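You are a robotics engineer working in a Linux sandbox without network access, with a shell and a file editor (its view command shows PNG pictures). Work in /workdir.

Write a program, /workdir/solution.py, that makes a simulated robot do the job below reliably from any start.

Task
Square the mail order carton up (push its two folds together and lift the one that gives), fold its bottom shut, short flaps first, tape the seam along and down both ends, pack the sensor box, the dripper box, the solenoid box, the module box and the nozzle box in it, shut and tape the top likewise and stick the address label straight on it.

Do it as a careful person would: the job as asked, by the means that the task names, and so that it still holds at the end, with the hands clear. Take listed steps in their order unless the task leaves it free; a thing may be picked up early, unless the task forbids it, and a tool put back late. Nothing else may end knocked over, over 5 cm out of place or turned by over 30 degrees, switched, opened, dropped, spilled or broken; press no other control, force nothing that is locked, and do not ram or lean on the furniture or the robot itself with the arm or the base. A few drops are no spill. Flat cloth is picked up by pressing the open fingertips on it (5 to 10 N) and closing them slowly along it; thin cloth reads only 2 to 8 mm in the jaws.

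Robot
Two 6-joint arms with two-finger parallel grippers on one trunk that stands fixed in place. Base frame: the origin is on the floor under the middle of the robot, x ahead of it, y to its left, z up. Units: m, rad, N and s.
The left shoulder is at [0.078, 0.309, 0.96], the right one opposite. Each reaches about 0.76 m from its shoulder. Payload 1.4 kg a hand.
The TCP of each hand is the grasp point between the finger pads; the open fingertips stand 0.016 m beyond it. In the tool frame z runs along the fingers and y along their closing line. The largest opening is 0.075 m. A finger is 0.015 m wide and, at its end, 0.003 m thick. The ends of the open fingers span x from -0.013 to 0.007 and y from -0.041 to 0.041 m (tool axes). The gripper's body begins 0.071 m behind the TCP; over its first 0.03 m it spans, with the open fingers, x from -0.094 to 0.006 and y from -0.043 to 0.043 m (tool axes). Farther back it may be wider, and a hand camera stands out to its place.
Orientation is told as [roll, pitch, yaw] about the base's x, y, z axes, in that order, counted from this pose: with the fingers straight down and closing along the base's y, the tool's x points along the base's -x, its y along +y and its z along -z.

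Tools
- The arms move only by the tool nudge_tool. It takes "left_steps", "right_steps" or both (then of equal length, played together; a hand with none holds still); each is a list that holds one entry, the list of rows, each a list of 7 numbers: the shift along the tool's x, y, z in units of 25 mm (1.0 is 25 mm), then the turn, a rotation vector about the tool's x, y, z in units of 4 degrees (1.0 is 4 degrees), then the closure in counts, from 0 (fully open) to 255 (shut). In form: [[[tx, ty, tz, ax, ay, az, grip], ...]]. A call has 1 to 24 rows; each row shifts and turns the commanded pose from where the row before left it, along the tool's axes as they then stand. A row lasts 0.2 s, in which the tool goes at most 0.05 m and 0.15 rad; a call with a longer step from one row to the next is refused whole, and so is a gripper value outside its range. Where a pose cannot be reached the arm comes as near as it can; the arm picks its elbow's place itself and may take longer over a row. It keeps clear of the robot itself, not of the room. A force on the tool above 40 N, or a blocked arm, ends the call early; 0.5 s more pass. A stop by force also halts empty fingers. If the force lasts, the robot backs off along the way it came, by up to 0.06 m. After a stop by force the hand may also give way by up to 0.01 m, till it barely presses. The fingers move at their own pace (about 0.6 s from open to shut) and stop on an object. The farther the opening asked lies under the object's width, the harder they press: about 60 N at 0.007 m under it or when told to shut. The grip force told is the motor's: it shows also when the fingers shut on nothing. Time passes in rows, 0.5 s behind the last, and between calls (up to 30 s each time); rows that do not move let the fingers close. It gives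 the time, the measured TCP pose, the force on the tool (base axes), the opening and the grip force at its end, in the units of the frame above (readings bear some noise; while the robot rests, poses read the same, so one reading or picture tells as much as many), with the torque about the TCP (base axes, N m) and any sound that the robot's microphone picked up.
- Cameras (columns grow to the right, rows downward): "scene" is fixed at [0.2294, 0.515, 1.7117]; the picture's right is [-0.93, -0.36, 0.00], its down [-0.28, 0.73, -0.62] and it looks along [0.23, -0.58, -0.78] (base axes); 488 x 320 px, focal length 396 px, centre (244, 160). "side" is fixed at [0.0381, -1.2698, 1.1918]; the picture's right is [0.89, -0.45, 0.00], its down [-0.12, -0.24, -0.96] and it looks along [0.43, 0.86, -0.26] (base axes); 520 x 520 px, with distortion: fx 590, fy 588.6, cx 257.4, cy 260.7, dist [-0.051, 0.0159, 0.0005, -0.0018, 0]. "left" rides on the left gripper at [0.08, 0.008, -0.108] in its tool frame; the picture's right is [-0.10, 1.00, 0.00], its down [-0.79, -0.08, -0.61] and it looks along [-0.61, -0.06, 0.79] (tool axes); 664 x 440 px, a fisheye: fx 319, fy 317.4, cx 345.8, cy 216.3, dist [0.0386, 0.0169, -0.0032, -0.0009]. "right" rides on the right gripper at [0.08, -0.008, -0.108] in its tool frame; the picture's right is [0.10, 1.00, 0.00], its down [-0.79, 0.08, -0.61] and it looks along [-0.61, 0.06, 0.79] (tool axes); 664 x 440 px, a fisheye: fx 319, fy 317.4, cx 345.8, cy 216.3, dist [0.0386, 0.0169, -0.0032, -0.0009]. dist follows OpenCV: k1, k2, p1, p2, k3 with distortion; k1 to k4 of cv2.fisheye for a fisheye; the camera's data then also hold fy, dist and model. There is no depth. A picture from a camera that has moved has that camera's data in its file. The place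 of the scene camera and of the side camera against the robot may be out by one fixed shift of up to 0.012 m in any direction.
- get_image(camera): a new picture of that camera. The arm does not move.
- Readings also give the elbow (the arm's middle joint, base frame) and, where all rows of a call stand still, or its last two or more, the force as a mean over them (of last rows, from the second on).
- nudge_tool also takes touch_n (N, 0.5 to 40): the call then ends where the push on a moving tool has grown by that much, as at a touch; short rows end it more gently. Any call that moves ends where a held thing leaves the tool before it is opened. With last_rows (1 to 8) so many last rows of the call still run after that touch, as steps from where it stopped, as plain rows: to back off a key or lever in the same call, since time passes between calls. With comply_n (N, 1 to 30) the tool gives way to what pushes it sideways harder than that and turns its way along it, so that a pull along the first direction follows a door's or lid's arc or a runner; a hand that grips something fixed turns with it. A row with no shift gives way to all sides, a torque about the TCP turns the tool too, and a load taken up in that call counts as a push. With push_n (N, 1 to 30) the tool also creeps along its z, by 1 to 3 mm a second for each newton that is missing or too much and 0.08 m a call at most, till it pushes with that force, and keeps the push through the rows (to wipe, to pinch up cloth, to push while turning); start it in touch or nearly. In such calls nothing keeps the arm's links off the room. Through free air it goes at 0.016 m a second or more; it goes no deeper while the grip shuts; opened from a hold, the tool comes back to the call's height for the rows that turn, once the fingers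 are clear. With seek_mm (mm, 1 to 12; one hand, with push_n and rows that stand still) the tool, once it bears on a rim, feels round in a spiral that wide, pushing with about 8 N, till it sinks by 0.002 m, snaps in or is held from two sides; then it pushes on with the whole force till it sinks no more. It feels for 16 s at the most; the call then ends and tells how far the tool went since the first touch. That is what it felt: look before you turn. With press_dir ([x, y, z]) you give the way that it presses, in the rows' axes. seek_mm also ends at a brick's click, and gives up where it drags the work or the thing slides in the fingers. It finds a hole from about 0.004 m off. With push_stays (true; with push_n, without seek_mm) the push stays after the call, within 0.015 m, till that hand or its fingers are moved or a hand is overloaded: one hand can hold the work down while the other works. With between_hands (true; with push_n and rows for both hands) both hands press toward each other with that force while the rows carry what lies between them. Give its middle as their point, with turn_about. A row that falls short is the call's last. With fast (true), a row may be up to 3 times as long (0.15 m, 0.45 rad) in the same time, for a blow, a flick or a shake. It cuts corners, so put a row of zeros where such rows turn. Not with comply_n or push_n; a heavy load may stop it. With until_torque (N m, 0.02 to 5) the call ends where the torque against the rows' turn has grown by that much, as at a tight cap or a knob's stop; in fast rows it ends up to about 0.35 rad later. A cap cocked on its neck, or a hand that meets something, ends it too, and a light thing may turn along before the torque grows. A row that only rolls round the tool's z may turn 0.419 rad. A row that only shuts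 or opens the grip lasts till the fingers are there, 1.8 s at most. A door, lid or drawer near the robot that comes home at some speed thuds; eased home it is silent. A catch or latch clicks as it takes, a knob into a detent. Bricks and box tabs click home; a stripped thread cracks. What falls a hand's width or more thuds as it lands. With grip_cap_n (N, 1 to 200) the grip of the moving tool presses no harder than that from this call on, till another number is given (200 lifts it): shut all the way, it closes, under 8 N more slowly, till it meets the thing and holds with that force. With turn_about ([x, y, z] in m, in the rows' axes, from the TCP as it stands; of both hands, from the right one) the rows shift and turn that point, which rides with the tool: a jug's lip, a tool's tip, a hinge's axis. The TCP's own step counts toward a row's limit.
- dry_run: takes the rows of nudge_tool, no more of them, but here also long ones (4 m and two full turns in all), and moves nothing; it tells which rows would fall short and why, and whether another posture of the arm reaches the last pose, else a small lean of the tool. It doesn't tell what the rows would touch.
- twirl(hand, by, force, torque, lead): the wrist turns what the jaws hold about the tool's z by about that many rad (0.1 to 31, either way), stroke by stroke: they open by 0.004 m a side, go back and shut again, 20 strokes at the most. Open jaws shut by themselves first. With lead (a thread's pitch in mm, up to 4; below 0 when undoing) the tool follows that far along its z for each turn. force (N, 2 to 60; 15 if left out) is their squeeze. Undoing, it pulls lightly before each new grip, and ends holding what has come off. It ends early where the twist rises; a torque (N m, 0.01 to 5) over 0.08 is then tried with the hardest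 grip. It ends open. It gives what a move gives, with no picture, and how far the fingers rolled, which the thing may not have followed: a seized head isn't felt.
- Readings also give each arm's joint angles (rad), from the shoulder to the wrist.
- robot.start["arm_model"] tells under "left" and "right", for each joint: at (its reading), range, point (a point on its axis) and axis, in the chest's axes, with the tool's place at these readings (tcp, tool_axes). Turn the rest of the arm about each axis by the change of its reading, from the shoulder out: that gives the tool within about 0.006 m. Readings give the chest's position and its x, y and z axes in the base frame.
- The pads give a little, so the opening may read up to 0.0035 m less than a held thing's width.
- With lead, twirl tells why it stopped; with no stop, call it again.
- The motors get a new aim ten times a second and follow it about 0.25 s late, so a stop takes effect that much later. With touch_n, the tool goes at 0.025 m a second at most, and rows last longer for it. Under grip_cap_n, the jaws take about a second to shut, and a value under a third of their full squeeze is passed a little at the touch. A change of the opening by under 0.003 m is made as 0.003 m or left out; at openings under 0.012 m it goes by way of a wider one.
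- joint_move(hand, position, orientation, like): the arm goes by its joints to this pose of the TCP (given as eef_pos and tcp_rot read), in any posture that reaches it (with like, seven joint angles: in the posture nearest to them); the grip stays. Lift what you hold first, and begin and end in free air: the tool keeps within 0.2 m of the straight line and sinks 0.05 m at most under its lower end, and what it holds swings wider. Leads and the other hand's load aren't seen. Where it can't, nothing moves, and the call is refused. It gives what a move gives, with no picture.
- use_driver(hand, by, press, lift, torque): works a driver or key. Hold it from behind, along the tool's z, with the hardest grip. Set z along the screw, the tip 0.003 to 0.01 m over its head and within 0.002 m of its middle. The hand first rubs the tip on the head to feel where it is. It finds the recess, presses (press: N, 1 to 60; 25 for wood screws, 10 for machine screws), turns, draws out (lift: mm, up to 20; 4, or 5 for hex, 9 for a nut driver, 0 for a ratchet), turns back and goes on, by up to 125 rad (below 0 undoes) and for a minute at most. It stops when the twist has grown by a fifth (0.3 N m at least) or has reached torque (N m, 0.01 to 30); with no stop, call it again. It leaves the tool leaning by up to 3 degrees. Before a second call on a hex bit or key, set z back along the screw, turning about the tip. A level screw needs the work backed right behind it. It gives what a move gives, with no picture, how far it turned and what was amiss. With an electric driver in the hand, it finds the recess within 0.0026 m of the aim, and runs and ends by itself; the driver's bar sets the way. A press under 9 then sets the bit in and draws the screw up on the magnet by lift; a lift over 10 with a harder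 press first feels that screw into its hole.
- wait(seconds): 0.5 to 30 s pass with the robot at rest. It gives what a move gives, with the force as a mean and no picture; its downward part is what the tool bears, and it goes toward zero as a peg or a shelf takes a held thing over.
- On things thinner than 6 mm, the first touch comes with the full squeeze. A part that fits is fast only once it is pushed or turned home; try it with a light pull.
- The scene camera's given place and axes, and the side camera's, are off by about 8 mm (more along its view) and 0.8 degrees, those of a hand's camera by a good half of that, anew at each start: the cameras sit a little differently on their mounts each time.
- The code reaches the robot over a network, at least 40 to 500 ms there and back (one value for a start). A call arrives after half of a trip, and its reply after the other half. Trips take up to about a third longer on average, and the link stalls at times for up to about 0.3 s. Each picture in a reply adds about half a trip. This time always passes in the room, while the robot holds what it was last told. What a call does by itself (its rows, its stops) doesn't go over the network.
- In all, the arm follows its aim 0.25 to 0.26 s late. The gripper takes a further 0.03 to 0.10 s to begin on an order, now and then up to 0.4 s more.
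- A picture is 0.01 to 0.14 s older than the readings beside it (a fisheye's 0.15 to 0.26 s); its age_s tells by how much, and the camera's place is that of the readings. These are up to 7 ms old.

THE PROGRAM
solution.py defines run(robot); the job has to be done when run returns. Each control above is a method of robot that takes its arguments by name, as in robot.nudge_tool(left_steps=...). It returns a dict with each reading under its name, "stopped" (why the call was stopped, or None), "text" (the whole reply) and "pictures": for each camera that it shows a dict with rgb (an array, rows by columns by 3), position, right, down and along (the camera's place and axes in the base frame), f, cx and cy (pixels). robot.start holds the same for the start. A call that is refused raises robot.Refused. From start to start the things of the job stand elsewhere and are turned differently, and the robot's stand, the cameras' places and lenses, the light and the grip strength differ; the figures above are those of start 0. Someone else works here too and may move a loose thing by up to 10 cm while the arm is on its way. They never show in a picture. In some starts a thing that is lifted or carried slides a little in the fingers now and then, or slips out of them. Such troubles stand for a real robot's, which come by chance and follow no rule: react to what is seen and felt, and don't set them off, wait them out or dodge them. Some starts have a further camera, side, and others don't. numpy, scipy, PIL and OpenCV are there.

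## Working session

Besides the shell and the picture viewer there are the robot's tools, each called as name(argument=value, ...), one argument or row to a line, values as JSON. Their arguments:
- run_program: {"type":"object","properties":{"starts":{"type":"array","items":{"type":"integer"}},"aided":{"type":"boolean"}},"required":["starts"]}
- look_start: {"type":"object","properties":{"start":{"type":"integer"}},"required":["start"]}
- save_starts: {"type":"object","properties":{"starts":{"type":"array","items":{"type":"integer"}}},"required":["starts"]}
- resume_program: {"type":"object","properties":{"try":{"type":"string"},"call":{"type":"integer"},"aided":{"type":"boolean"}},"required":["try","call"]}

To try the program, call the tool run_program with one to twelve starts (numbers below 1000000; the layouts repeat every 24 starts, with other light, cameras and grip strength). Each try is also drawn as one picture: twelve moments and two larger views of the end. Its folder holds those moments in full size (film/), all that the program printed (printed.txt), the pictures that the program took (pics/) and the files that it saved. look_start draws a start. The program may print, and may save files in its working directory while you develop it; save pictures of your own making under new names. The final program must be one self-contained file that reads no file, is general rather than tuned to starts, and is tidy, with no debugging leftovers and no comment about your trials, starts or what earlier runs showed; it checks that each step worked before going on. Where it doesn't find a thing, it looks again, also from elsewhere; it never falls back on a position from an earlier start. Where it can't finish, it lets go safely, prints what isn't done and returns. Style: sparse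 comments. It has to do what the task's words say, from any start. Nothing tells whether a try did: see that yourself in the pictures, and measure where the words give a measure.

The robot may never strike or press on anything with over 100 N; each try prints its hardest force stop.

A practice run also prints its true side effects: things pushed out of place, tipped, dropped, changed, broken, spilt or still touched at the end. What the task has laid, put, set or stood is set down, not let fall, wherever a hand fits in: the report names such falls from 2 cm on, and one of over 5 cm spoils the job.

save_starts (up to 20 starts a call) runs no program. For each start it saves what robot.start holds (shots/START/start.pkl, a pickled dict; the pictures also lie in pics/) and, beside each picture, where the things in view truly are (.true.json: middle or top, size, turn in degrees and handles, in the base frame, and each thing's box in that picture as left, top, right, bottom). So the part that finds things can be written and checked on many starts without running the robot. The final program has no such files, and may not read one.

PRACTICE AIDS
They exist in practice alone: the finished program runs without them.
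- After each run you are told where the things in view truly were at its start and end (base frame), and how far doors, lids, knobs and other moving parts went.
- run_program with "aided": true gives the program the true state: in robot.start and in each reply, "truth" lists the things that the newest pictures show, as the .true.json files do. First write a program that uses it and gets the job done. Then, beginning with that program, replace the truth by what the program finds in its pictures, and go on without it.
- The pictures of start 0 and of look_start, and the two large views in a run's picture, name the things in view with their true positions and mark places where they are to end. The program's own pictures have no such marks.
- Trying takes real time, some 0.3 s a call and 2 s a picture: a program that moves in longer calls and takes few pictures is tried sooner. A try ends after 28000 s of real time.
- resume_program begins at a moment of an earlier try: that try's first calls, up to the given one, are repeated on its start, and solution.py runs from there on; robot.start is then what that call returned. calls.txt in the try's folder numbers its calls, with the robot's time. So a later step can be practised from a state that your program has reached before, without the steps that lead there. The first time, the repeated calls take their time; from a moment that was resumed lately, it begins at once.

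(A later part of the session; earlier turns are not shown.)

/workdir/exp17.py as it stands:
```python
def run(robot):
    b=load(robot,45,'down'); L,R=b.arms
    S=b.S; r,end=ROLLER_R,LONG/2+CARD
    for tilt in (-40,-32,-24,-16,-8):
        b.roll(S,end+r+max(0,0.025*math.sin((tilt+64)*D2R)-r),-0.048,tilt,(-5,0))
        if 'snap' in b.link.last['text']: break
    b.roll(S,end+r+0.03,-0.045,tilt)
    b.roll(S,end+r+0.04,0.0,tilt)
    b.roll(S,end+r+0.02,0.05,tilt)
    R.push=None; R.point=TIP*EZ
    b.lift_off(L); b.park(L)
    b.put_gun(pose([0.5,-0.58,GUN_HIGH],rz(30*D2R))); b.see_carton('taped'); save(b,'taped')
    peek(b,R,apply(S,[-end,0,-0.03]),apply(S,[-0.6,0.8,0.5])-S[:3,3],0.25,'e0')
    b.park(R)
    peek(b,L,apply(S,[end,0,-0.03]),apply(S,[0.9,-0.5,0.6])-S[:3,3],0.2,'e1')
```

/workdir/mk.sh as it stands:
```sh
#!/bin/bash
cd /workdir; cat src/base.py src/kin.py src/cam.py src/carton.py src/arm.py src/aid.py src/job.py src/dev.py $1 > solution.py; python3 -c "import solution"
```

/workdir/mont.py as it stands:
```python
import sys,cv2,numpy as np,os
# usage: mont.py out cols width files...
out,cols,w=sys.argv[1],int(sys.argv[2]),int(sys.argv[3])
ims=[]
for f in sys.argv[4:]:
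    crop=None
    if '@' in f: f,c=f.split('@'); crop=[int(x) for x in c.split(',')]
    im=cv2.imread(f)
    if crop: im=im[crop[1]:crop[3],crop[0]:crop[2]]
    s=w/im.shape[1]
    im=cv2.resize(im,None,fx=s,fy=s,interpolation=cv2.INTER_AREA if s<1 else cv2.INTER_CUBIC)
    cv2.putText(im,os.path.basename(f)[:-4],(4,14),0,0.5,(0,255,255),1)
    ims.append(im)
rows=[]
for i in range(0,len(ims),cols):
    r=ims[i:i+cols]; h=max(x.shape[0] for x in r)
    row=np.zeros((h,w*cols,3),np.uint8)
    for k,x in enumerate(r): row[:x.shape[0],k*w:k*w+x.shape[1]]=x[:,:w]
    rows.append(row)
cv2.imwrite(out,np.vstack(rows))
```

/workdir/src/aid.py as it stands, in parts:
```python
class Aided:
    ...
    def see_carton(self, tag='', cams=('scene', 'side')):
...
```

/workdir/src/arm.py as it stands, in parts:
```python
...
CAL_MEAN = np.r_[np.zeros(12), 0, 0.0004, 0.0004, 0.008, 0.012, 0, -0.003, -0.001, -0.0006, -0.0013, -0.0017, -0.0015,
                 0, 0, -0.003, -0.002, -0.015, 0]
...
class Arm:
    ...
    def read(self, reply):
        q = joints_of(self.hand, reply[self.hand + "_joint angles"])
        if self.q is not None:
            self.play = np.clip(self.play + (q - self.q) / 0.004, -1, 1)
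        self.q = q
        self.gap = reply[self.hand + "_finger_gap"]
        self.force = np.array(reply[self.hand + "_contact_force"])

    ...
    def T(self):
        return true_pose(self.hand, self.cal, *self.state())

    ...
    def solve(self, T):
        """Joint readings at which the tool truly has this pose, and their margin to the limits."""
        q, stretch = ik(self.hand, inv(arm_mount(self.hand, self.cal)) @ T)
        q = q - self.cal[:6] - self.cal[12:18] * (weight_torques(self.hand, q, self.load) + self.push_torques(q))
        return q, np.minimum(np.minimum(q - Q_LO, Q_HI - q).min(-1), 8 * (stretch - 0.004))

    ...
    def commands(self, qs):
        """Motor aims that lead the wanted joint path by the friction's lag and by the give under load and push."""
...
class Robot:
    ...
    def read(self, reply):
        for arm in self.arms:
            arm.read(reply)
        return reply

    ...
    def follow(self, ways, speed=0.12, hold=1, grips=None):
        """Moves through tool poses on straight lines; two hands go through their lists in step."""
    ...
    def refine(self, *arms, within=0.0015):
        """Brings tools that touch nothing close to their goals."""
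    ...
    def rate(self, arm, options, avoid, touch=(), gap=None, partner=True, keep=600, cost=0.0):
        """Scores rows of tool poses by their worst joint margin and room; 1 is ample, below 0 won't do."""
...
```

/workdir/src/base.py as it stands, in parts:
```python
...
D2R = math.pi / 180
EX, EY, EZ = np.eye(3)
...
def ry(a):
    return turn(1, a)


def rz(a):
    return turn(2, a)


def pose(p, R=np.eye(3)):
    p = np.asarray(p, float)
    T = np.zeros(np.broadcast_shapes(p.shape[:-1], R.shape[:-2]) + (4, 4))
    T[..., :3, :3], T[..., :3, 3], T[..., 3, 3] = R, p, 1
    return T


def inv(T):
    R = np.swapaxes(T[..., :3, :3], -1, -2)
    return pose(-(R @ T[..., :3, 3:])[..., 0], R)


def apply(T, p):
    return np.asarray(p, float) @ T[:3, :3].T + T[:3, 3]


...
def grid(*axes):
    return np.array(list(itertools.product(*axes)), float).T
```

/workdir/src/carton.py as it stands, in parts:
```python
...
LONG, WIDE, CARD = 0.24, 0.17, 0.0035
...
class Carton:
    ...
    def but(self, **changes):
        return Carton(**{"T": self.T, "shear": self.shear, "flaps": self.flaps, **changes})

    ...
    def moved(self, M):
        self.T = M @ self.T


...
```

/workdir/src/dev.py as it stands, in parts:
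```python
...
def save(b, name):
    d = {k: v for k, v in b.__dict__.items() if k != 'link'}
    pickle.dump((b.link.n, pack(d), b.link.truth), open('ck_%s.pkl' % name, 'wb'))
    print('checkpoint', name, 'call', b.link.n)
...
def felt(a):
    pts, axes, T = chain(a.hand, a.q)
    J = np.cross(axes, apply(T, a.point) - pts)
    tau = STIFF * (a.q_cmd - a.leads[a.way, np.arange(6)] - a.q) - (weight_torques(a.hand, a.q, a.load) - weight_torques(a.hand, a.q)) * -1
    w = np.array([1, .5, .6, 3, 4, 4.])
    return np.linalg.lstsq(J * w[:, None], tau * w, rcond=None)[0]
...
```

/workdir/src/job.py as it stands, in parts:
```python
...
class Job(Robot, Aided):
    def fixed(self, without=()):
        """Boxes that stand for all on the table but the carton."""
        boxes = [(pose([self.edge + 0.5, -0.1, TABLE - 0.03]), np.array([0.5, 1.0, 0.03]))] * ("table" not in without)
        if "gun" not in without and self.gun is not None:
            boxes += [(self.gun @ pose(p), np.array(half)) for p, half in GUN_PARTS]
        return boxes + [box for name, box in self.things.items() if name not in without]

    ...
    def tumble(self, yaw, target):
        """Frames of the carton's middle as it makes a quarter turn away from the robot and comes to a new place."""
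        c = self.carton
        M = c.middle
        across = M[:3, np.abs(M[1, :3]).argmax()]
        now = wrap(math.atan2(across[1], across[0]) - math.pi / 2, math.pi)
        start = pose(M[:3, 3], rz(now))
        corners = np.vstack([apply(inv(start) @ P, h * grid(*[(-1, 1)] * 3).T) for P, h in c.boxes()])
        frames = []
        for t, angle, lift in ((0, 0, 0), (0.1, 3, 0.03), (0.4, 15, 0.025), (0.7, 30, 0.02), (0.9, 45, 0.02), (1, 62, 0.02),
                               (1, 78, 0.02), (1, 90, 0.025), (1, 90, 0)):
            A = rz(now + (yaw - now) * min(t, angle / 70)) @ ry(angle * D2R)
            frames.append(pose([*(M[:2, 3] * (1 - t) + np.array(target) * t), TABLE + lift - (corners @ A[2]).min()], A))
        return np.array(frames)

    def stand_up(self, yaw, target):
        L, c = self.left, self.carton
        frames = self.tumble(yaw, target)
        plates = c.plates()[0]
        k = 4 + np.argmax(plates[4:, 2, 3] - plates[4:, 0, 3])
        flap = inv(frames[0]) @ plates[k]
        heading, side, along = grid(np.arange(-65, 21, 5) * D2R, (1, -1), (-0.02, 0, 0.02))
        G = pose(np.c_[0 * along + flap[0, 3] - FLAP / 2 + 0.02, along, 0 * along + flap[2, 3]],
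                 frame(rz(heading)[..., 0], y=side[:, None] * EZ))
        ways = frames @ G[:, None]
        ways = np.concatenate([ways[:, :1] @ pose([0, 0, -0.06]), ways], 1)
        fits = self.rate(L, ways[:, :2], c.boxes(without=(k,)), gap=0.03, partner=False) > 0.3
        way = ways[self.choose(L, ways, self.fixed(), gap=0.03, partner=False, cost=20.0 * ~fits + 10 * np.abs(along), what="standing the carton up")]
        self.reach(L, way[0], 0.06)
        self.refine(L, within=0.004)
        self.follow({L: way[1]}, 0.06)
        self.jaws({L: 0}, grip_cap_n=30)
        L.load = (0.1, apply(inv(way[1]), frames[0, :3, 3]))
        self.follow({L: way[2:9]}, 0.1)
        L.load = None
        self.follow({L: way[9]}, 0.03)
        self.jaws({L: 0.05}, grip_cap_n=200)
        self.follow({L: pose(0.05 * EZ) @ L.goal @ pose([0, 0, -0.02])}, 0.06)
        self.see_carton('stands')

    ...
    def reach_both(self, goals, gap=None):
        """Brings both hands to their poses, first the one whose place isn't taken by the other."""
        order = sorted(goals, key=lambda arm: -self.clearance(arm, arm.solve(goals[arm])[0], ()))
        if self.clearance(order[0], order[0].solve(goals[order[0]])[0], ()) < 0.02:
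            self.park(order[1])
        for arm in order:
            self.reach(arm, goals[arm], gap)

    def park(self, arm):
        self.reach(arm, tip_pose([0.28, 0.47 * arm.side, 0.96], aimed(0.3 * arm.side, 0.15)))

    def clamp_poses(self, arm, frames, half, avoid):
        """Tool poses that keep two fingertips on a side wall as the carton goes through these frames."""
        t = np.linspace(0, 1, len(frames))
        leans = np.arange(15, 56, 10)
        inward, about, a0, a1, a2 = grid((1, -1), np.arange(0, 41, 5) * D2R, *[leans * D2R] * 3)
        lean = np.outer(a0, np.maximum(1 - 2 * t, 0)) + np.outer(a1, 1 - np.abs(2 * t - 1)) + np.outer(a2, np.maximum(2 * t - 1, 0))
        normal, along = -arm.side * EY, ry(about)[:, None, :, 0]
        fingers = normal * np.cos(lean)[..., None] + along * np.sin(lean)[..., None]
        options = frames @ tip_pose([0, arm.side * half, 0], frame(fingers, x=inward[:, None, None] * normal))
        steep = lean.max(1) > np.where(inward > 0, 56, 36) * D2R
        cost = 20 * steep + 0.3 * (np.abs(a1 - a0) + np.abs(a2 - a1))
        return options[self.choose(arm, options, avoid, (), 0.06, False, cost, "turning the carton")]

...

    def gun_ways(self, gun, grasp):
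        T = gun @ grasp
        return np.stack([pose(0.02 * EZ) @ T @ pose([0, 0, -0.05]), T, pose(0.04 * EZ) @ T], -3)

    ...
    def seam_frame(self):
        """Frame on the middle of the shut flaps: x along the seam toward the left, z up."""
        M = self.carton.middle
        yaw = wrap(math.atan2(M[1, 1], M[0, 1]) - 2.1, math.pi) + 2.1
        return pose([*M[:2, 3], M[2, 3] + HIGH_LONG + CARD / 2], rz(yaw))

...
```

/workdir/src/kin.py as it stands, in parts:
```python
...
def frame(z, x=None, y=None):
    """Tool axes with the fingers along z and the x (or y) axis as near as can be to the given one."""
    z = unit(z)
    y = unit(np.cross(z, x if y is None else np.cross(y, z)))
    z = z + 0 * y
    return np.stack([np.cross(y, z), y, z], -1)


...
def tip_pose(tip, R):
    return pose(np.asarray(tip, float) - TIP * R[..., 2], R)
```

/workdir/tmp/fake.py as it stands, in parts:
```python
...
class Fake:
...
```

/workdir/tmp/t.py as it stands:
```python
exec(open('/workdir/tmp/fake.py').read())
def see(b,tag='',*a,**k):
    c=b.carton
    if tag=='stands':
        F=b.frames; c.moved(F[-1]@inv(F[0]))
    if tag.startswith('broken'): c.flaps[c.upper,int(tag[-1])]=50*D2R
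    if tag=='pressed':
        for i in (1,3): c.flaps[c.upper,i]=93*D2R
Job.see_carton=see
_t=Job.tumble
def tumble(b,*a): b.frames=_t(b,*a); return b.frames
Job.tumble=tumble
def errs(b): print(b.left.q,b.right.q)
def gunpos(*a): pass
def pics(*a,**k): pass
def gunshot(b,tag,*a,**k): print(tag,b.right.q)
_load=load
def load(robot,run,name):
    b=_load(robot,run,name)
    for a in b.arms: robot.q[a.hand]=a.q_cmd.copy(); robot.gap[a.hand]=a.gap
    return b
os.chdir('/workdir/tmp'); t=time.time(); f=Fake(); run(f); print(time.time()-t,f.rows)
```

View /workdir/tmp/m.png

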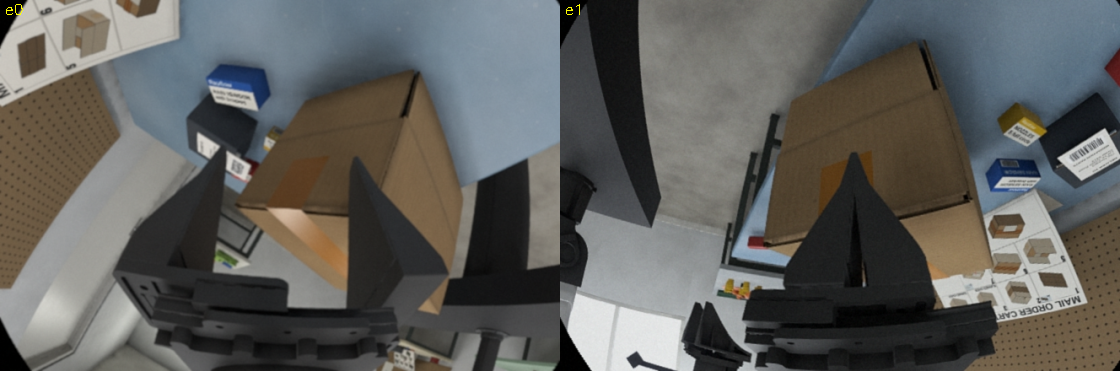

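```bash
cd /workdir; python3 - <<'E'
s=open('src/job.py').read()
a=s.index('    def clamp_poses('); b=s.index('    def gun_ways(')
s=s[:a]+'''    def clamp_poses(self, arm, frames, angles, place):
        """Tool poses that keep two fingertips on a side wall as the carton goes through these frames."""
        t = np.linspace(0, 1, len(frames))
        leans = np.arange(15, 56, 10) * D2R
        inward, about, a0, a1, a2 = grid((1, -1), np.arange(-20, 51, 10) * D2R, leans, leans, leans)
        lean = np.outer(a0, np.maximum(1 - 2 * t, 0)) + np.outer(a1, 1 - np.abs(2 * t - 1)) + np.outer(a2, np.maximum(2 * t - 1, 0))
        normal, along = -arm.side * EY, ry(about + (math.pi / 2 - angles[-1]) / 2)[:, None, :, 0]
        fingers = normal * np.cos(lean)[..., None] + along * np.sin(lean)[..., None]
        options = frames @ tip_pose(place * [1, arm.side, 1], frame(fingers, x=inward[:, None, None] * normal))
        steep = lean.max(1) > np.where(inward > 0, 46, 36) * D2R
        cost = 20 * steep + 0.3 * (np.abs(a1 - a0) + np.abs(a2 - a1))
        return options[self.choose(arm, options, self.fixed(), (), 0.06, False, cost, "turning the carton")]

    def tip_over(self, yaw, target):
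        """Clamps the carton between the hands and gives it a quarter turn away from the robot."""
        frames, angles = self.tumble(yaw, target)
        half = (LONG if abs(frames[0, :3, 1] @ self.carton.T[:3, 1]) > 0.7 else WIDE) / 2 + CARD / 2
        ways = {arm: self.clamp_poses(arm, frames, angles, half * EY) for arm in self.arms}
        out = {arm: frames[:, :3, 1] * arm.side for arm in self.arms}
        self.reach_both({arm: pose(0.03 * out[arm][0]) @ ways[arm][0] for arm in self.arms}, 0.06)
        self.follow({arm: pose(0.008 * out[arm][0]) @ ways[arm][0] for arm in self.arms}, 0.06)
        self.refine(*self.arms, within=0.003)
        for part, speed in ((slice(0, 1), 0.03), (slice(1, 5), 0.08), (slice(5, -1), 0.08), (slice(-1, None), 0.03)):
            for arm in self.arms:
                arm.push = -8.0 * out[arm][part][-1]
            self.follow({arm: ways[arm][part] for arm in self.arms}, speed)
            self.see_carton('clamp%d' % part.start); errs(self)  #dev
        for arm in self.arms:
            arm.push = None
        self.follow({arm: pose(0.035 * out[arm][-1]) @ ways[arm][-1] for arm in self.arms}, 0.06)
        self.carton.moved(frames[-1] @ inv(frames[0]))
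        self.see_carton('turned')

'''+s[b:]
s=s.replace('''        frames = []
        for t, angle, lift in ((0, 0, 0), (0.1, 3, 0.03), (0.4, 15, 0.025), (0.7, 30, 0.02), (0.9, 45, 0.02), (1, 62, 0.02),
                               (1, 78, 0.02), (1, 90, 0.025), (1, 90, 0)):
''','''        frames, angles = [], np.array([0, 3, 15, 30, 45, 62, 78, 90, 90])
        for t, angle, lift in zip((0, 0.1, 0.4, 0.7, 0.9, 1, 1, 1, 1), angles, (0, 0.025, 0.02, 0.018, 0.018, 0.018, 0.018, 0.02, 0)):
''').replace("        return np.array(frames)\n\n    def stand_up","        return np.array(frames), angles * D2R\n\n    def stand_up").replace("frames = self.tumble(yaw, target)\n        plates","frames = self.tumble(yaw, target)[0]\n        plates")
open('src/job.py','w').write(s)
E
cat > tmp/cl.py <<'E'
exec(open('/workdir/tmp/fake.py').read())
b=load(Fake(),46,'taped'); L,R=b.arms
for a in b.arms: a.cal=CAL_MEAN.copy()
def choose(arm, options, avoid, touch=(), gap=None, partner=True, cost=0.0, what=''):
    s=b.rate(arm,options,avoid,touch,gap,partner,cost=cost); k=np.argmax(s-cost-10*(s<-0.3))
    print('%5.2f'%s[k],end=' '); return k
b.choose=choose; b.things={}
c0=b.carton.but(); S=b.seam_frame(); c0.moved(pose([0.46,-0.14,S[2,3]],rz(145*D2R))@inv(S))
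for t in ((0.44,-0.12),(0.47,-0.12),(0.47,-0.06),(0.47,-0.17)):
  for yaw in (-35,-20,-5):
    print(t,yaw,end=' '); b.carton=c0.but()
    for q,(y2,t2) in enumerate(((yaw,t),(-35,(0.46,-0.1)))):
        F,A=b.tumble(y2*D2R,t2)
        for arm in b.arms: b.clamp_poses(arm,F,A,0.087*EY)
        b.carton.moved(F[-1]@inv(F[0])); print('|',end='')
    print()
E
./mk.sh exp17.py; python3 tmp/cl.py
```

```text
(0.44, -0.12) -35 -0.05  1.00 |-9.83  0.67 |
(0.44, -0.12) -20  1.00  0.99 |-0.35  1.00 |
(0.44, -0.12) -5  1.00  0.28 |-0.42  1.00 |
(0.47, -0.12) -35 -10.21  1.00 |-0.35  1.00 |
(0.47, -0.12) -20  0.96  0.69 |-0.35  1.00 |
(0.47, -0.12) -5  1.00 -0.12 |-0.35  1.00 |
(0.47, -0.06) -35 -9.83  1.00 |-10.41  1.00 |
(0.47, -0.06) -20  1.00  1.00 |-10.07  1.00 |
(0.47, -0.06) -5  1.00  0.27 |-0.49  1.00 |
(0.47, -0.17) -35 -10.47  1.00 |-0.35  1.00 |
(0.47, -0.17) -20  0.48  0.61 |-0.23  1.00 |
(0.47, -0.17) -5  1.00 -10.08 |-0.35  1.00 |
```

```bash
cd /workdir; cat > exp17.py <<'E'
def run(robot):
    b=load(robot,46,'taped'); L,R=b.arms; b.carton.flaps[0]=90*D2R
    b.park(R); b.see_carton('a')
    b.tip_over(-20*D2R,(0.46,-0.11)); save(b,'lying')
    assert abs(b.carton.T[2,0])<0.1
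    b.tip_over(-18*D2R,(0.46,-0.11)); save(b,'upright')
E
./mk.sh exp17.py;  python3 tmp/t.py 2>&1 | grep -v '^\[' | tail -5
```

```text
checkpoint lying call 254
checkpoint upright call 263
0.7651674747467041 224
```

resume_program(
  try="046_start0",
  call=240,
  aided=true,
)

```text
start 0: the program crashed; ended at 495 s after 25 calls; force stops 0; side effects: order carton back top is still touched; picture: runs/047_start0/film.png
truly, at the start (base frame, m): mail order carton middle [0.53, -0.195, 0.742], turned -90.0 degrees; sensor box middle [0.725, -0.097, 0.76], turned -152.0 degrees; mail order carton inside top [0.485, -0.195, 0.828], turned -90.0 degrees; dripper box middle [0.408, 0.034, 0.757], turned 169.0 degrees; solenoid box middle [0.668, 0.163, 0.76], turned 23.0 degrees; module box middle [0.424, 0.176, 0.756], turned -95.0 degrees; nozzle box middle [0.62, -0.018, 0.755], turned 13.0 degrees; address label middle [0.705, 0.045, 0.815], turned -90.0 degrees; mail order carton front bottom flap middle [0.436, -0.195, 0.742], turned to 0.0 degrees (shut 90.0, open 0.0); mail order carton left bottom flap middle [0.44, -0.16, 0.749], turned to 0.0 degrees (shut 90.0, open 0.0); mail order carton back bottom flap middle [0.436, -0.365, 0.752], turned to 0.0 degrees (shut 90.0, open 0.0); mail order carton left wall middle [0.53, -0.16, 0.749], turned to 2.0 degrees (shut 90.0, open 0.0); mail order carton right bottom flap middle [0.44, -0.4, 0.745], turned to -0.0 degrees (shut 90.0, open 0.0); mail order carton back wall middle [0.53, -0.365, 0.752], turned to 178.0 degrees (shut 90.0, open 0.0); mail order carton right wall middle [0.53, -0.4, 0.745], turned to 2.0 degrees (shut 90.0, open 0.0); mail order carton left top flap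 middle [0.62, -0.16, 0.749], turned to 0.0 degrees (shut 90.0, open 0.0)
truly, at the end (base frame, m): mail order carton middle [0.315, -0.172, 0.859], turned -1.0 degrees; sensor box middle [0.725, -0.097, 0.76], turned -152.0 degrees; mail order carton inside top [0.354, -0.085, 0.878], turned -1.0 degrees; dripper box middle [0.439, 0.317, 0.757], turned 90.0 degrees; solenoid box middle [0.668, 0.163, 0.76], turned 23.0 degrees; module box middle [0.424, 0.176, 0.756], turned -95.0 degrees; nozzle box middle [0.62, -0.012, 0.755], turned 6.0 degrees; address label middle [0.705, 0.045, 0.815], turned -90.0 degrees; mail order carton front bottom flap middle [0.36, -0.128, 0.882], turned to 90.2 degrees (shut 90.0, open 0.0); mail order carton back bottom flap middle [0.358, -0.041, 0.882], turned to 90.2 degrees (shut 90.0, open 0.0); mail order carton back wall middle [0.313, 0.002, 0.858], turned to 89.3 degrees (shut 90.0, open 0.0); mail order carton right wall middle [0.371, -0.087, 0.751], turned to 90.7 degrees (shut 90.0, open 0.0); mail order carton left bottom flap middle [0.319, -0.083, 0.95], turned to 90.0 degrees (shut 90.0, open 0.0); mail order carton front top flap middle [0.232, -0.172, 0.815], turned to 1.5 degrees (shut 90.0, open 0.0); label feeder middle [0.731, 0.045, 0.777], turned -90.0 degrees; mail order carton left wall middle [0.257, -0.084, 0.966], turned to 90.7 degrees (shut 90.0, open 0.0)
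truly, parts that move: mail order carton front bottom flap turns from 90 (shut) to 0 (open) degrees: 0 at the start, 0 to 90.2 on the way, 90.2 at the end; mail order carton left bottom flap turns from 90 (shut) to 0 (open) degrees: 0 at the start, 0 to 90 on the way, 90 at the end; mail order carton back bottom flap turns from 90 (shut) to 0 (open) degrees: 0 at the start, 0 to 90.3 on the way, 90.2 at the end; mail order carton left wall turns from 90 (shut) to 0 (open) degrees: 2 at the start, 2 to 90.7 on the way, 90.7 at the end; mail order carton right bottom flap turns from 90 (shut) to 0 (open) degrees: -0 at the start, -0 to 90 on the way, 90 at the end; mail order carton back wall turns from 90 (shut) to 0 (open) degrees: 178 at the start, 89.3 to 178 on the way, 89.3 at the end; mail order carton right wall turns from 90 (shut) to 0 (open) degrees: 2 at the start, 2 to 90.7 on the way, 90.7 at the end; mail order carton left top flap turns from 90 (shut) to 0 (open) degrees: 0 at the start, 0 to 1.2 on the way, 1.2 at the end
[244 465s] a mid [ 0.478 -0.139  0.876] X [ 0.  0. -1.] Y [-0.86  0.51  0.  ] shear 90 flaps [90 90 90 90] [1 0 2 1]
[253 482s] clamp0 mid [ 0.478 -0.138  0.877] X [-0. -0. -1.] Y [-0.86  0.51  0.  ] shear 90 flaps [90 90 90 90] [ 1  0 -1  1]
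      l err mm [1. 1. 1.] deg [-0.  0. -0.] F [12.3  6.1 -3. ] gap 0.0601
      r err mm [-1. -4.  1.] deg [-0. -0. -0.] F [-8.8 -8.9  1.8] gap 0.0604
[256 487s] clamp1 mid [ 0.46  -0.109  0.924] X [-0.67  0.3  -0.68] Y [-0.58  0.36  0.73] shear 90 flaps [90 90 90 90] [ 1  0 -1  1]
      l err mm [  2.   2. -20.] deg [2. 2. 1.] F [ 3.1  7.6 -5.8] gap 0.0601
      r err mm [10. -2. 10.] deg [-0. -4. -0.] F [-7.  -5.9  1. ] gap 0.0606
[259 490s] clamp5 mid [ 0.453 -0.103  0.883] X [-0.87  0.4   0.3 ] Y [0.34 0.04 0.94] shear 91 flaps [90 90 90 90] [ 1  0 -1  1]
      l err mm [  1.   4. -12.] deg [ 2. -1.  0.] F [-7.6  7.9 -1.2] gap 0.0604
      r err mm [27.  7. 41.] deg [ 9. -7. -5.] F [-4.9 -3.   5.9] gap 0.0616
[262 492s] clamp-1 mid [ 0.445 -0.098  0.88 ] X [-0.85  0.37  0.38] Y [ 0.4  -0.04  0.92] shear 91 flaps [90 90 90 90] [ 1  0 -1  1]
      l err mm [ 2.  3. -9.] deg [ 2. -0.  0.] F [-1.   9.6  1.9] gap 0.0604
      r err mm [21.  7. 49.] deg [ 9. -3. -6.] F [-2.8 -8.9 10.1] gap 0.0615
[265 494s] turned mid [ 0.314 -0.085  0.858] X [-0.88 -0.01 -0.47] Y [-0.47  0.01  0.88] shear 91 flaps [90 90 90 90] [ 2  1 -1  1]
checkpoint lying call 265
Traceback (most recent call last):
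  File "solution.py", line 1287, in run
    assert abs(b.carton.T[2,0])<0.1
           ^^^^^^^^^^^^^^^^^^^^^^^^
AssertionError
```

```bash
cd /workdir/runs/047_start0; python3 ../../mont.py /workdir/tmp/m.png 4 330 clamp0_side.png@60,60,360,360 clamp1_side.png@60,60,360,360 clamp5_side.png@60,60,360,360 turned_side.png@20,60,360,400 clamp0_scene.png@160,20,440,300 clamp1_scene.png@160,20,440,300 clamp5_scene.png@160,20,440,300 turned_scene.png@160,20,440,300
```

```text
(no output)
```

View /workdir/tmp/m.png

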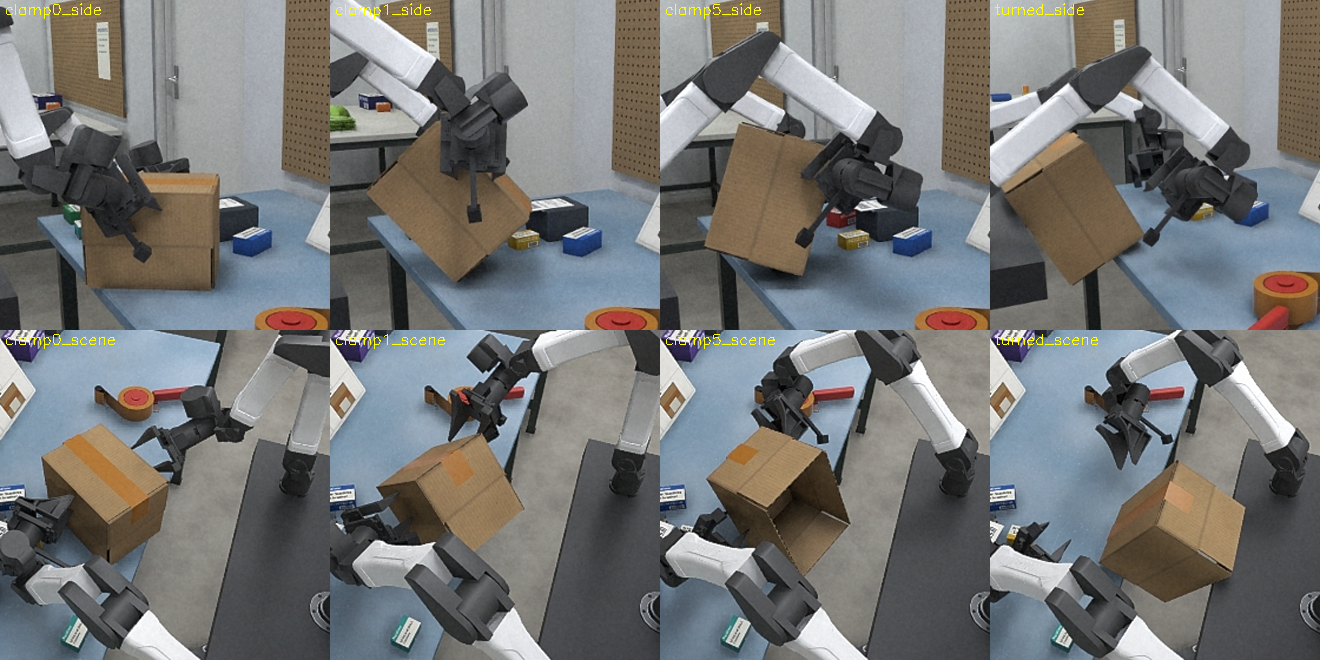

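```bash
cd /workdir; cat > tmp/cl.py <<'E'
exec(open('/workdir/tmp/fake.py').read())
b=load(Fake(),46,'taped'); L,R=b.arms
c=b.carton; c.flaps[0]=90*D2R; c.moved(pose([0.478,-0.139,0.929],rz(149.3*D2R))@inv(b.seam_frame()))
F,A=b.tumble(-20*D2R,(0.46,-0.11))
for arm in b.arms:
    w=b.clamp_poses(arm,F,A,0.087*EY); arm.push=-8*F[-1,:3,1]*arm.side
    q=arm.solve(w)[0]; print(np.c_[q,arm.commands(q)][::2].round(2)); print((inv(F)@w)[::4,:3,2], (inv(F)@w)[0,:3,0])
E
python3 tmp/cl.py; sed -n 252,262p runs/047_start0/calls.txt | cut -c1-260
```

```text
[[-0.36  1.39 -0.48 -2.82  1.32 -1.61 -0.42  1.42 -0.5  -2.85  1.34 -1.63]
 [-0.34  1.07 -0.19 -2.38  1.3  -1.45 -0.39  1.03 -0.17 -2.35  1.29 -1.44]
 [-0.32  0.87 -0.14 -1.6   1.22 -1.35 -0.37  0.83 -0.17 -1.58  1.23 -1.34]
 [-0.32  0.97 -0.34 -1.01  1.16 -1.43 -0.36  1.   -0.36 -0.99  1.18 -1.45]
 [-0.32  1.13 -0.51 -0.8   1.16 -1.43 -0.37  1.17 -0.49 -0.82  1.17 -1.45]]
[[ 0.416 -0.906  0.073]
 [ 0.416 -0.906  0.073]
 [ 0.416 -0.906  0.073]] [-0.893 -0.423 -0.157]
[[ 0.    0.07  1.24 -2.48 -0.69 -1.02  0.04  0.03  1.24 -2.52 -0.82 -1.03]
 [-0.03 -0.13  1.   -1.88 -0.81 -0.92 -0.   -0.17  0.97 -1.9  -0.94 -0.9 ]
 [-0.09  0.1   0.56 -1.21 -1.05 -0.86 -0.06  0.12  0.53 -1.24 -1.16 -0.84]
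 [-0.13  0.61  0.05 -0.49 -1.22 -1.05 -0.11  0.64  0.03 -0.51 -1.33 -1.07]
 [-0.14  0.85 -0.08 -0.32 -1.26 -1.12 -0.12  0.88 -0.07 -0.36 -1.37 -1.14]]
[[ 0.272  0.906 -0.324]
 [ 0.272  0.906 -0.324]
 [ 0.272  0.906 -0.324]] [ 0.583 -0.423 -0.694]
252 482.4 s get_image
253 482.6 s get_image
254 486.6 s nudge_tool
255 486.7 s get_image
256 486.9 s get_image
257 490.5 s nudge_tool
258 490.6 s get_image
259 490.7 s get_image
260 492.4 s nudge_tool
261 492.5 s get_image
262 492.6 s get_image
```

```bash
cd /workdir; cat > exp17.py <<'E'
def run(robot):
    b=load(robot,46,'taped'); L,R=b.arms; b.carton.flaps[0]=90*D2R
    b.park(R); b.see_carton('')
    frames, angles = b.tumble(-20*D2R,(0.47,-0.11))
    ways = {arm: b.clamp_poses(arm, frames, angles, 0.087 * EY) for arm in b.arms}
    out = {arm: frames[:, :3, 1] * arm.side for arm in b.arms}
    b.reach_both({arm: pose(0.03 * out[arm][0]) @ ways[arm][0] for arm in b.arms}, 0.06)
    b.follow({arm: pose(0.008 * out[arm][0]) @ ways[arm][0] for arm in b.arms}, 0.06)
    b.refine(*b.arms, within=0.003)
    for k in range(8):
        for arm in b.arms: arm.push = -8.0 * out[arm][k]
        b.follow({arm: ways[arm][k] for arm in b.arms}, 0.06)
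        c=b.see_carton('',('scene',))
        for a in b.arms:
            print('    ',a.hand[0],'dq',((a.q-a.wanted)*1e3).round().astype(int),'cmd',((a.q_cmd-a.q)*1e3).round().astype(int),'on wall',(apply(inv(c.middle),a.tip)*1e3).round().astype(int),'e',((a.T-a.goal)[:3,3]*1e3).round().astype(int),felt(a).round(1))
E
./mk.sh exp17.py
```

```text
(no output)
```

resume_program(
  try="046_start0",
  call=240,
  aided=true,
)

```text
start 0: the program ran to its end; ended at 496 s after 26 calls; force stops 0; side effects: none; picture: runs/048_start0/film.png
truly, at the start (base frame, m): mail order carton middle [0.53, -0.195, 0.742], turned -90.0 degrees; sensor box middle [0.725, -0.097, 0.76], turned -152.0 degrees; mail order carton inside top [0.485, -0.195, 0.828], turned -90.0 degrees; dripper box middle [0.408, 0.034, 0.757], turned 169.0 degrees; solenoid box middle [0.668, 0.163, 0.76], turned 23.0 degrees; module box middle [0.424, 0.176, 0.756], turned -95.0 degrees; nozzle box middle [0.62, -0.018, 0.755], turned 13.0 degrees; address label middle [0.705, 0.045, 0.815], turned -90.0 degrees; mail order carton front bottom flap middle [0.436, -0.195, 0.742], turned to 0.0 degrees (shut 90.0, open 0.0); mail order carton left bottom flap middle [0.44, -0.16, 0.749], turned to 0.0 degrees (shut 90.0, open 0.0); mail order carton back bottom flap middle [0.436, -0.365, 0.752], turned to 0.0 degrees (shut 90.0, open 0.0); mail order carton left wall middle [0.53, -0.16, 0.749], turned to 2.0 degrees (shut 90.0, open 0.0); mail order carton right bottom flap middle [0.44, -0.4, 0.745], turned to -0.0 degrees (shut 90.0, open 0.0); mail order carton back wall middle [0.53, -0.365, 0.752], turned to 178.0 degrees (shut 90.0, open 0.0); mail order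 carton right wall middle [0.53, -0.4, 0.745], turned to 2.0 degrees (shut 90.0, open 0.0); mail order carton left top flap middle [0.62, -0.16, 0.749], turned to 0.0 degrees (shut 90.0, open 0.0)
truly, at the end (base frame, m): mail order carton middle [0.692, -0.297, 0.79], turned 166.0 degrees; sensor box middle [0.725, -0.097, 0.76], turned -152.0 degrees; mail order carton inside top [0.715, -0.204, 0.771], turned 166.0 degrees; dripper box middle [0.439, 0.317, 0.757], turned 90.0 degrees; solenoid box middle [0.668, 0.163, 0.76], turned 23.0 degrees; module box middle [0.424, 0.176, 0.756], turned -95.0 degrees; nozzle box middle [0.62, -0.012, 0.755], turned 6.0 degrees; address label middle [0.705, 0.045, 0.815], turned -90.0 degrees; mail order carton right top flap middle [0.589, -0.211, 0.9], turned to 1.0 degrees (shut 90.0, open 0.0); mail order carton right wall middle [0.594, -0.187, 0.814], turned to 90.2 degrees (shut 90.0, open 0.0); mail order carton right bottom flap middle [0.639, -0.185, 0.769], turned to 90.0 degrees (shut 90.0, open 0.0); mail order carton front top flap middle [0.685, -0.322, 0.88], turned to 0.5 degrees (shut 90.0, open 0.0); mail order carton back wall middle [0.732, -0.135, 0.838], turned to 89.8 degrees (shut 90.0, open 0.0); mail order carton back top flap middle [0.726, -0.161, 0.928], turned to 1.1 degrees (shut 90.0, open 0.0); label feeder middle [0.731, 0.045, 0.777], turned -90.0 degrees; mail order carton back bottom flap middle [0.726, -0.162, 0.777], turned to 90.2 degrees (shut 90.0, open 0.0)
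truly, parts that move: mail order carton front bottom flap turns from 90 (shut) to 0 (open) degrees: 0 at the start, 0 to 90.2 on the way, 90.2 at the end; mail order carton left bottom flap turns from 90 (shut) to 0 (open) degrees: 0 at the start, 0 to 90 on the way, 90 at the end; mail order carton back bottom flap turns from 90 (shut) to 0 (open) degrees: 0 at the start, 0 to 90.3 on the way, 90.2 at the end; mail order carton left wall turns from 90 (shut) to 0 (open) degrees: 2 at the start, 2 to 90.3 on the way, 90.3 at the end; mail order carton right bottom flap turns from 90 (shut) to 0 (open) degrees: -0 at the start, -0 to 90 on the way, 90 at the end; mail order carton back wall turns from 90 (shut) to 0 (open) degrees: 178 at the start, 89.7 to 178 on the way, 89.8 at the end; mail order carton right wall turns from 90 (shut) to 0 (open) degrees: 2 at the start, 2 to 90.3 on the way, 90.2 at the end; mail order carton left top flap turns from 90 (shut) to 0 (open) degrees: 0 at the start, 0 to 1.2 on the way, 1.2 at the end
0.03 -1.  ] Y [-0.86  0.5   0.07] shear 90 flaps [90 90 90 90] [ 1  0 -1  1]
     l dq [  7  14 -13  26  -9   7] cmd [-57 -46  18   5  17   4] on wall [-1  1 86] e [ 4  1 -6] [-5.  -7.3  1.7]
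     r dq [ -1  -8   0 -14  -1  -6] cmd [  24  -26  -34  -23 -109   11] on wall [-12   1 -91] e [ 2 -1  5] [ 4.9  7.6 -1.1]
[256 486s]  mid [ 0.479 -0.124  0.913] X [-0.26  0.13 -0.96] Y [-0.84  0.46  0.29] shear 90 flaps [90 90 90 90] [ 1  0 -1  1]
     l dq [ 9 17 -3 16 -6  7] cmd [-58 -49   8  19  16   5] on wall [ 0  2 86] e [  3   3 -10] [-4.2 -8.3  1.8]
     r dq [  3   5   2 -12   1  -5] cmd [  21   11  -34  -27 -106    9] on wall [ -8   4 -90] e [ 1  2 -1] [1.9 5.8 0.9]
[258 488s]  mid [ 0.479 -0.116  0.929] X [-0.47  0.22 -0.86] Y [-0.77  0.37  0.52] shear 90 flaps [90 90 90 90] [ 1  0 -1  1]
     l dq [ 9 15 -9 18 -9  9] cmd [-57 -47  14  20  19   2] on wall [ 0  2 86] e [ 4  2 -7] [-3.7 -8.6  1.3]
     r dq [  0   3   3 -17  -4  -8] cmd [ 24  13 -32 -22 -98  12] on wall [ -4   7 -90] e [2 1 0] [2.5 6.5 0.1]
[260 490s]  mid [ 0.476 -0.11   0.928] X [-0.67  0.29 -0.69] Y [-0.63  0.28  0.73] shear 90 flaps [90 90 90 90] [ 1  0 -1  1]
     l dq [ 10  19  -6  29 -15  18] cmd [-56 -52 -13  10  24  -7] on wall [ 2  2 87] e [  2   3 -13] [-2.6 -9.6  2. ]
     r dq [  1   0   2 -21  -3   3] cmd [ 24  16 -30 -13 -98   2] on wall [ -7  10 -89] e [3 1 1] [2.2 6.6 0.1]
   [261] heard: thud
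[262 492s]  mid [ 0.712 -0.216  0.814] X [-0.07 -0.27  0.96] Y [ 0.97 -0.24  0.  ] shear 90 flaps [90 90 90 90] [0 1 1 1]
     l dq [-43  12 -19  45   9  17] cmd [ -3  20  -1  -7   0 -32] on wall [  80 -261  139] e [-15 -16  -1] [ 0.6 -2.5  1.6]
     r dq [ 23  -4  -1 -67 -84  15] cmd [  3  20 -25  41 -22 -35] on wall [ 133 -270   14] e [ 6 17 14] [-0.7  1.  -1.2]
[264 494s]  mid [ 0.712 -0.216  0.814] X [-0.07 -0.27  0.96] Y [ 0.97 -0.24  0.  ] shear 90 flaps [90 90 90 90] [0 1 1 1]
     l dq [-42  -2   2  23  27   3] cmd [ -4  33 -22  14 -18 -17] on wall [  64 -265  135] e [-17 -16   5] [ 0.6 -2.5  0.1]
     r dq [ 35  -7  -4 -46 -90   9] cmd [ -8  23 -20  29 -21 -29] on wall [ 110 -268   12] e [ 7 21 14] [-0.8 -0.9 -0. ]
[266 496s]  mid [ 0.712 -0.216  0.814] X [-0.07 -0.27  0.96] Y [ 0.97 -0.24  0.  ] shear 90 flaps [90 90 90 90] [0 1 1 1]
     l dq [-43  -2   4  15  29   4] cmd [ -2  34 -24  22 -20 -18] on wall [  43 -263  128] e [-16 -17   6] [ 0.5 -2.1 -0.2]
     r dq [ 37  -5 -11 -35 -92   1] cmd [-10  21 -13  22 -23 -22] on wall [  87 -265    5] e [10 21 13] [-0.7 -1.2  0.2]
```

```bash
cd /workdir/runs/048_start0; ls film pics | head -50 | tr '\n' ' '; head -5 printed.txt | cut -c1-200; python3 - <<'E'
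import cv2,glob
f=sorted(glob.glob('pics/*scene.png')); print(f[-5:])
E
```

```text
film: 00_457s.png 01_465s.png 02_482s.png 03_484s.png 04_486s.png 05_488s.png 06_488s.png 07_490s.png 08_492s.png 09_494s.png 10_496s.png 11_496s.png  pics: 291_side.json 291_side.png 294_scene.json 294_scene.png 295_side.json 295_side.png 303_scene.json 303_scene.png 305_scene.json 305_scene.png 307_scene.json 307_scene.png 309_scene.json 309_scene.png 311_scene.json 311_scene.png 313_scene.json 313_scene.png 315_scene.json 315_scene.png 317_scene.json 317_scene.png [244 465s]  mid [ 0.478 -0.139  0.876] X [ 0.  0. -1.] Y [-0.86  0.51  0.  ] shear 90 flaps [90 90 90 90] [1 0 2 1]
[252 482s]  mid [ 0.48  -0.139  0.876] X [ 0.  0. -1.] Y [-0.86  0.5  -0.  ] shear 90 flaps [90 90 90 90] [ 1  0 -1  1]
     l dq [ 2 -1 -4 21 -3 16] cmd [-63 -30   9   9  12  -4] on wall [ 0  0 88] e [ 3  1 -1] [-4.7 -6.6  1.3]
     r dq [-3 -7  4  8  3 -3] cmd [ 31  20 -39 -70 -71   8] on wall [  0   2 -91] e [-1 -2 -1] [ 5.9  8.1 -0.8]
[254 484s]  mid [ 0.482 -0.134  0.901] X [-0.07  0.03 -1.  ] Y [-0.86  0.5   0.07] shear 90 flaps [90 90 90 90] [ 1  0 -1  1]
['pics/309_scene.png', 'pics/311_scene.png', 'pics/313_scene.png', 'pics/315_scene.png', 'pics/317_scene.png']
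```

```bash
cd /workdir/runs/048_start0; python3 ../../mont.py /workdir/tmp/m.png 2 600 film/07_490s.png film/08_492s.png pics/311_scene.png@200,40,420,280
```

```text
(no output)
```

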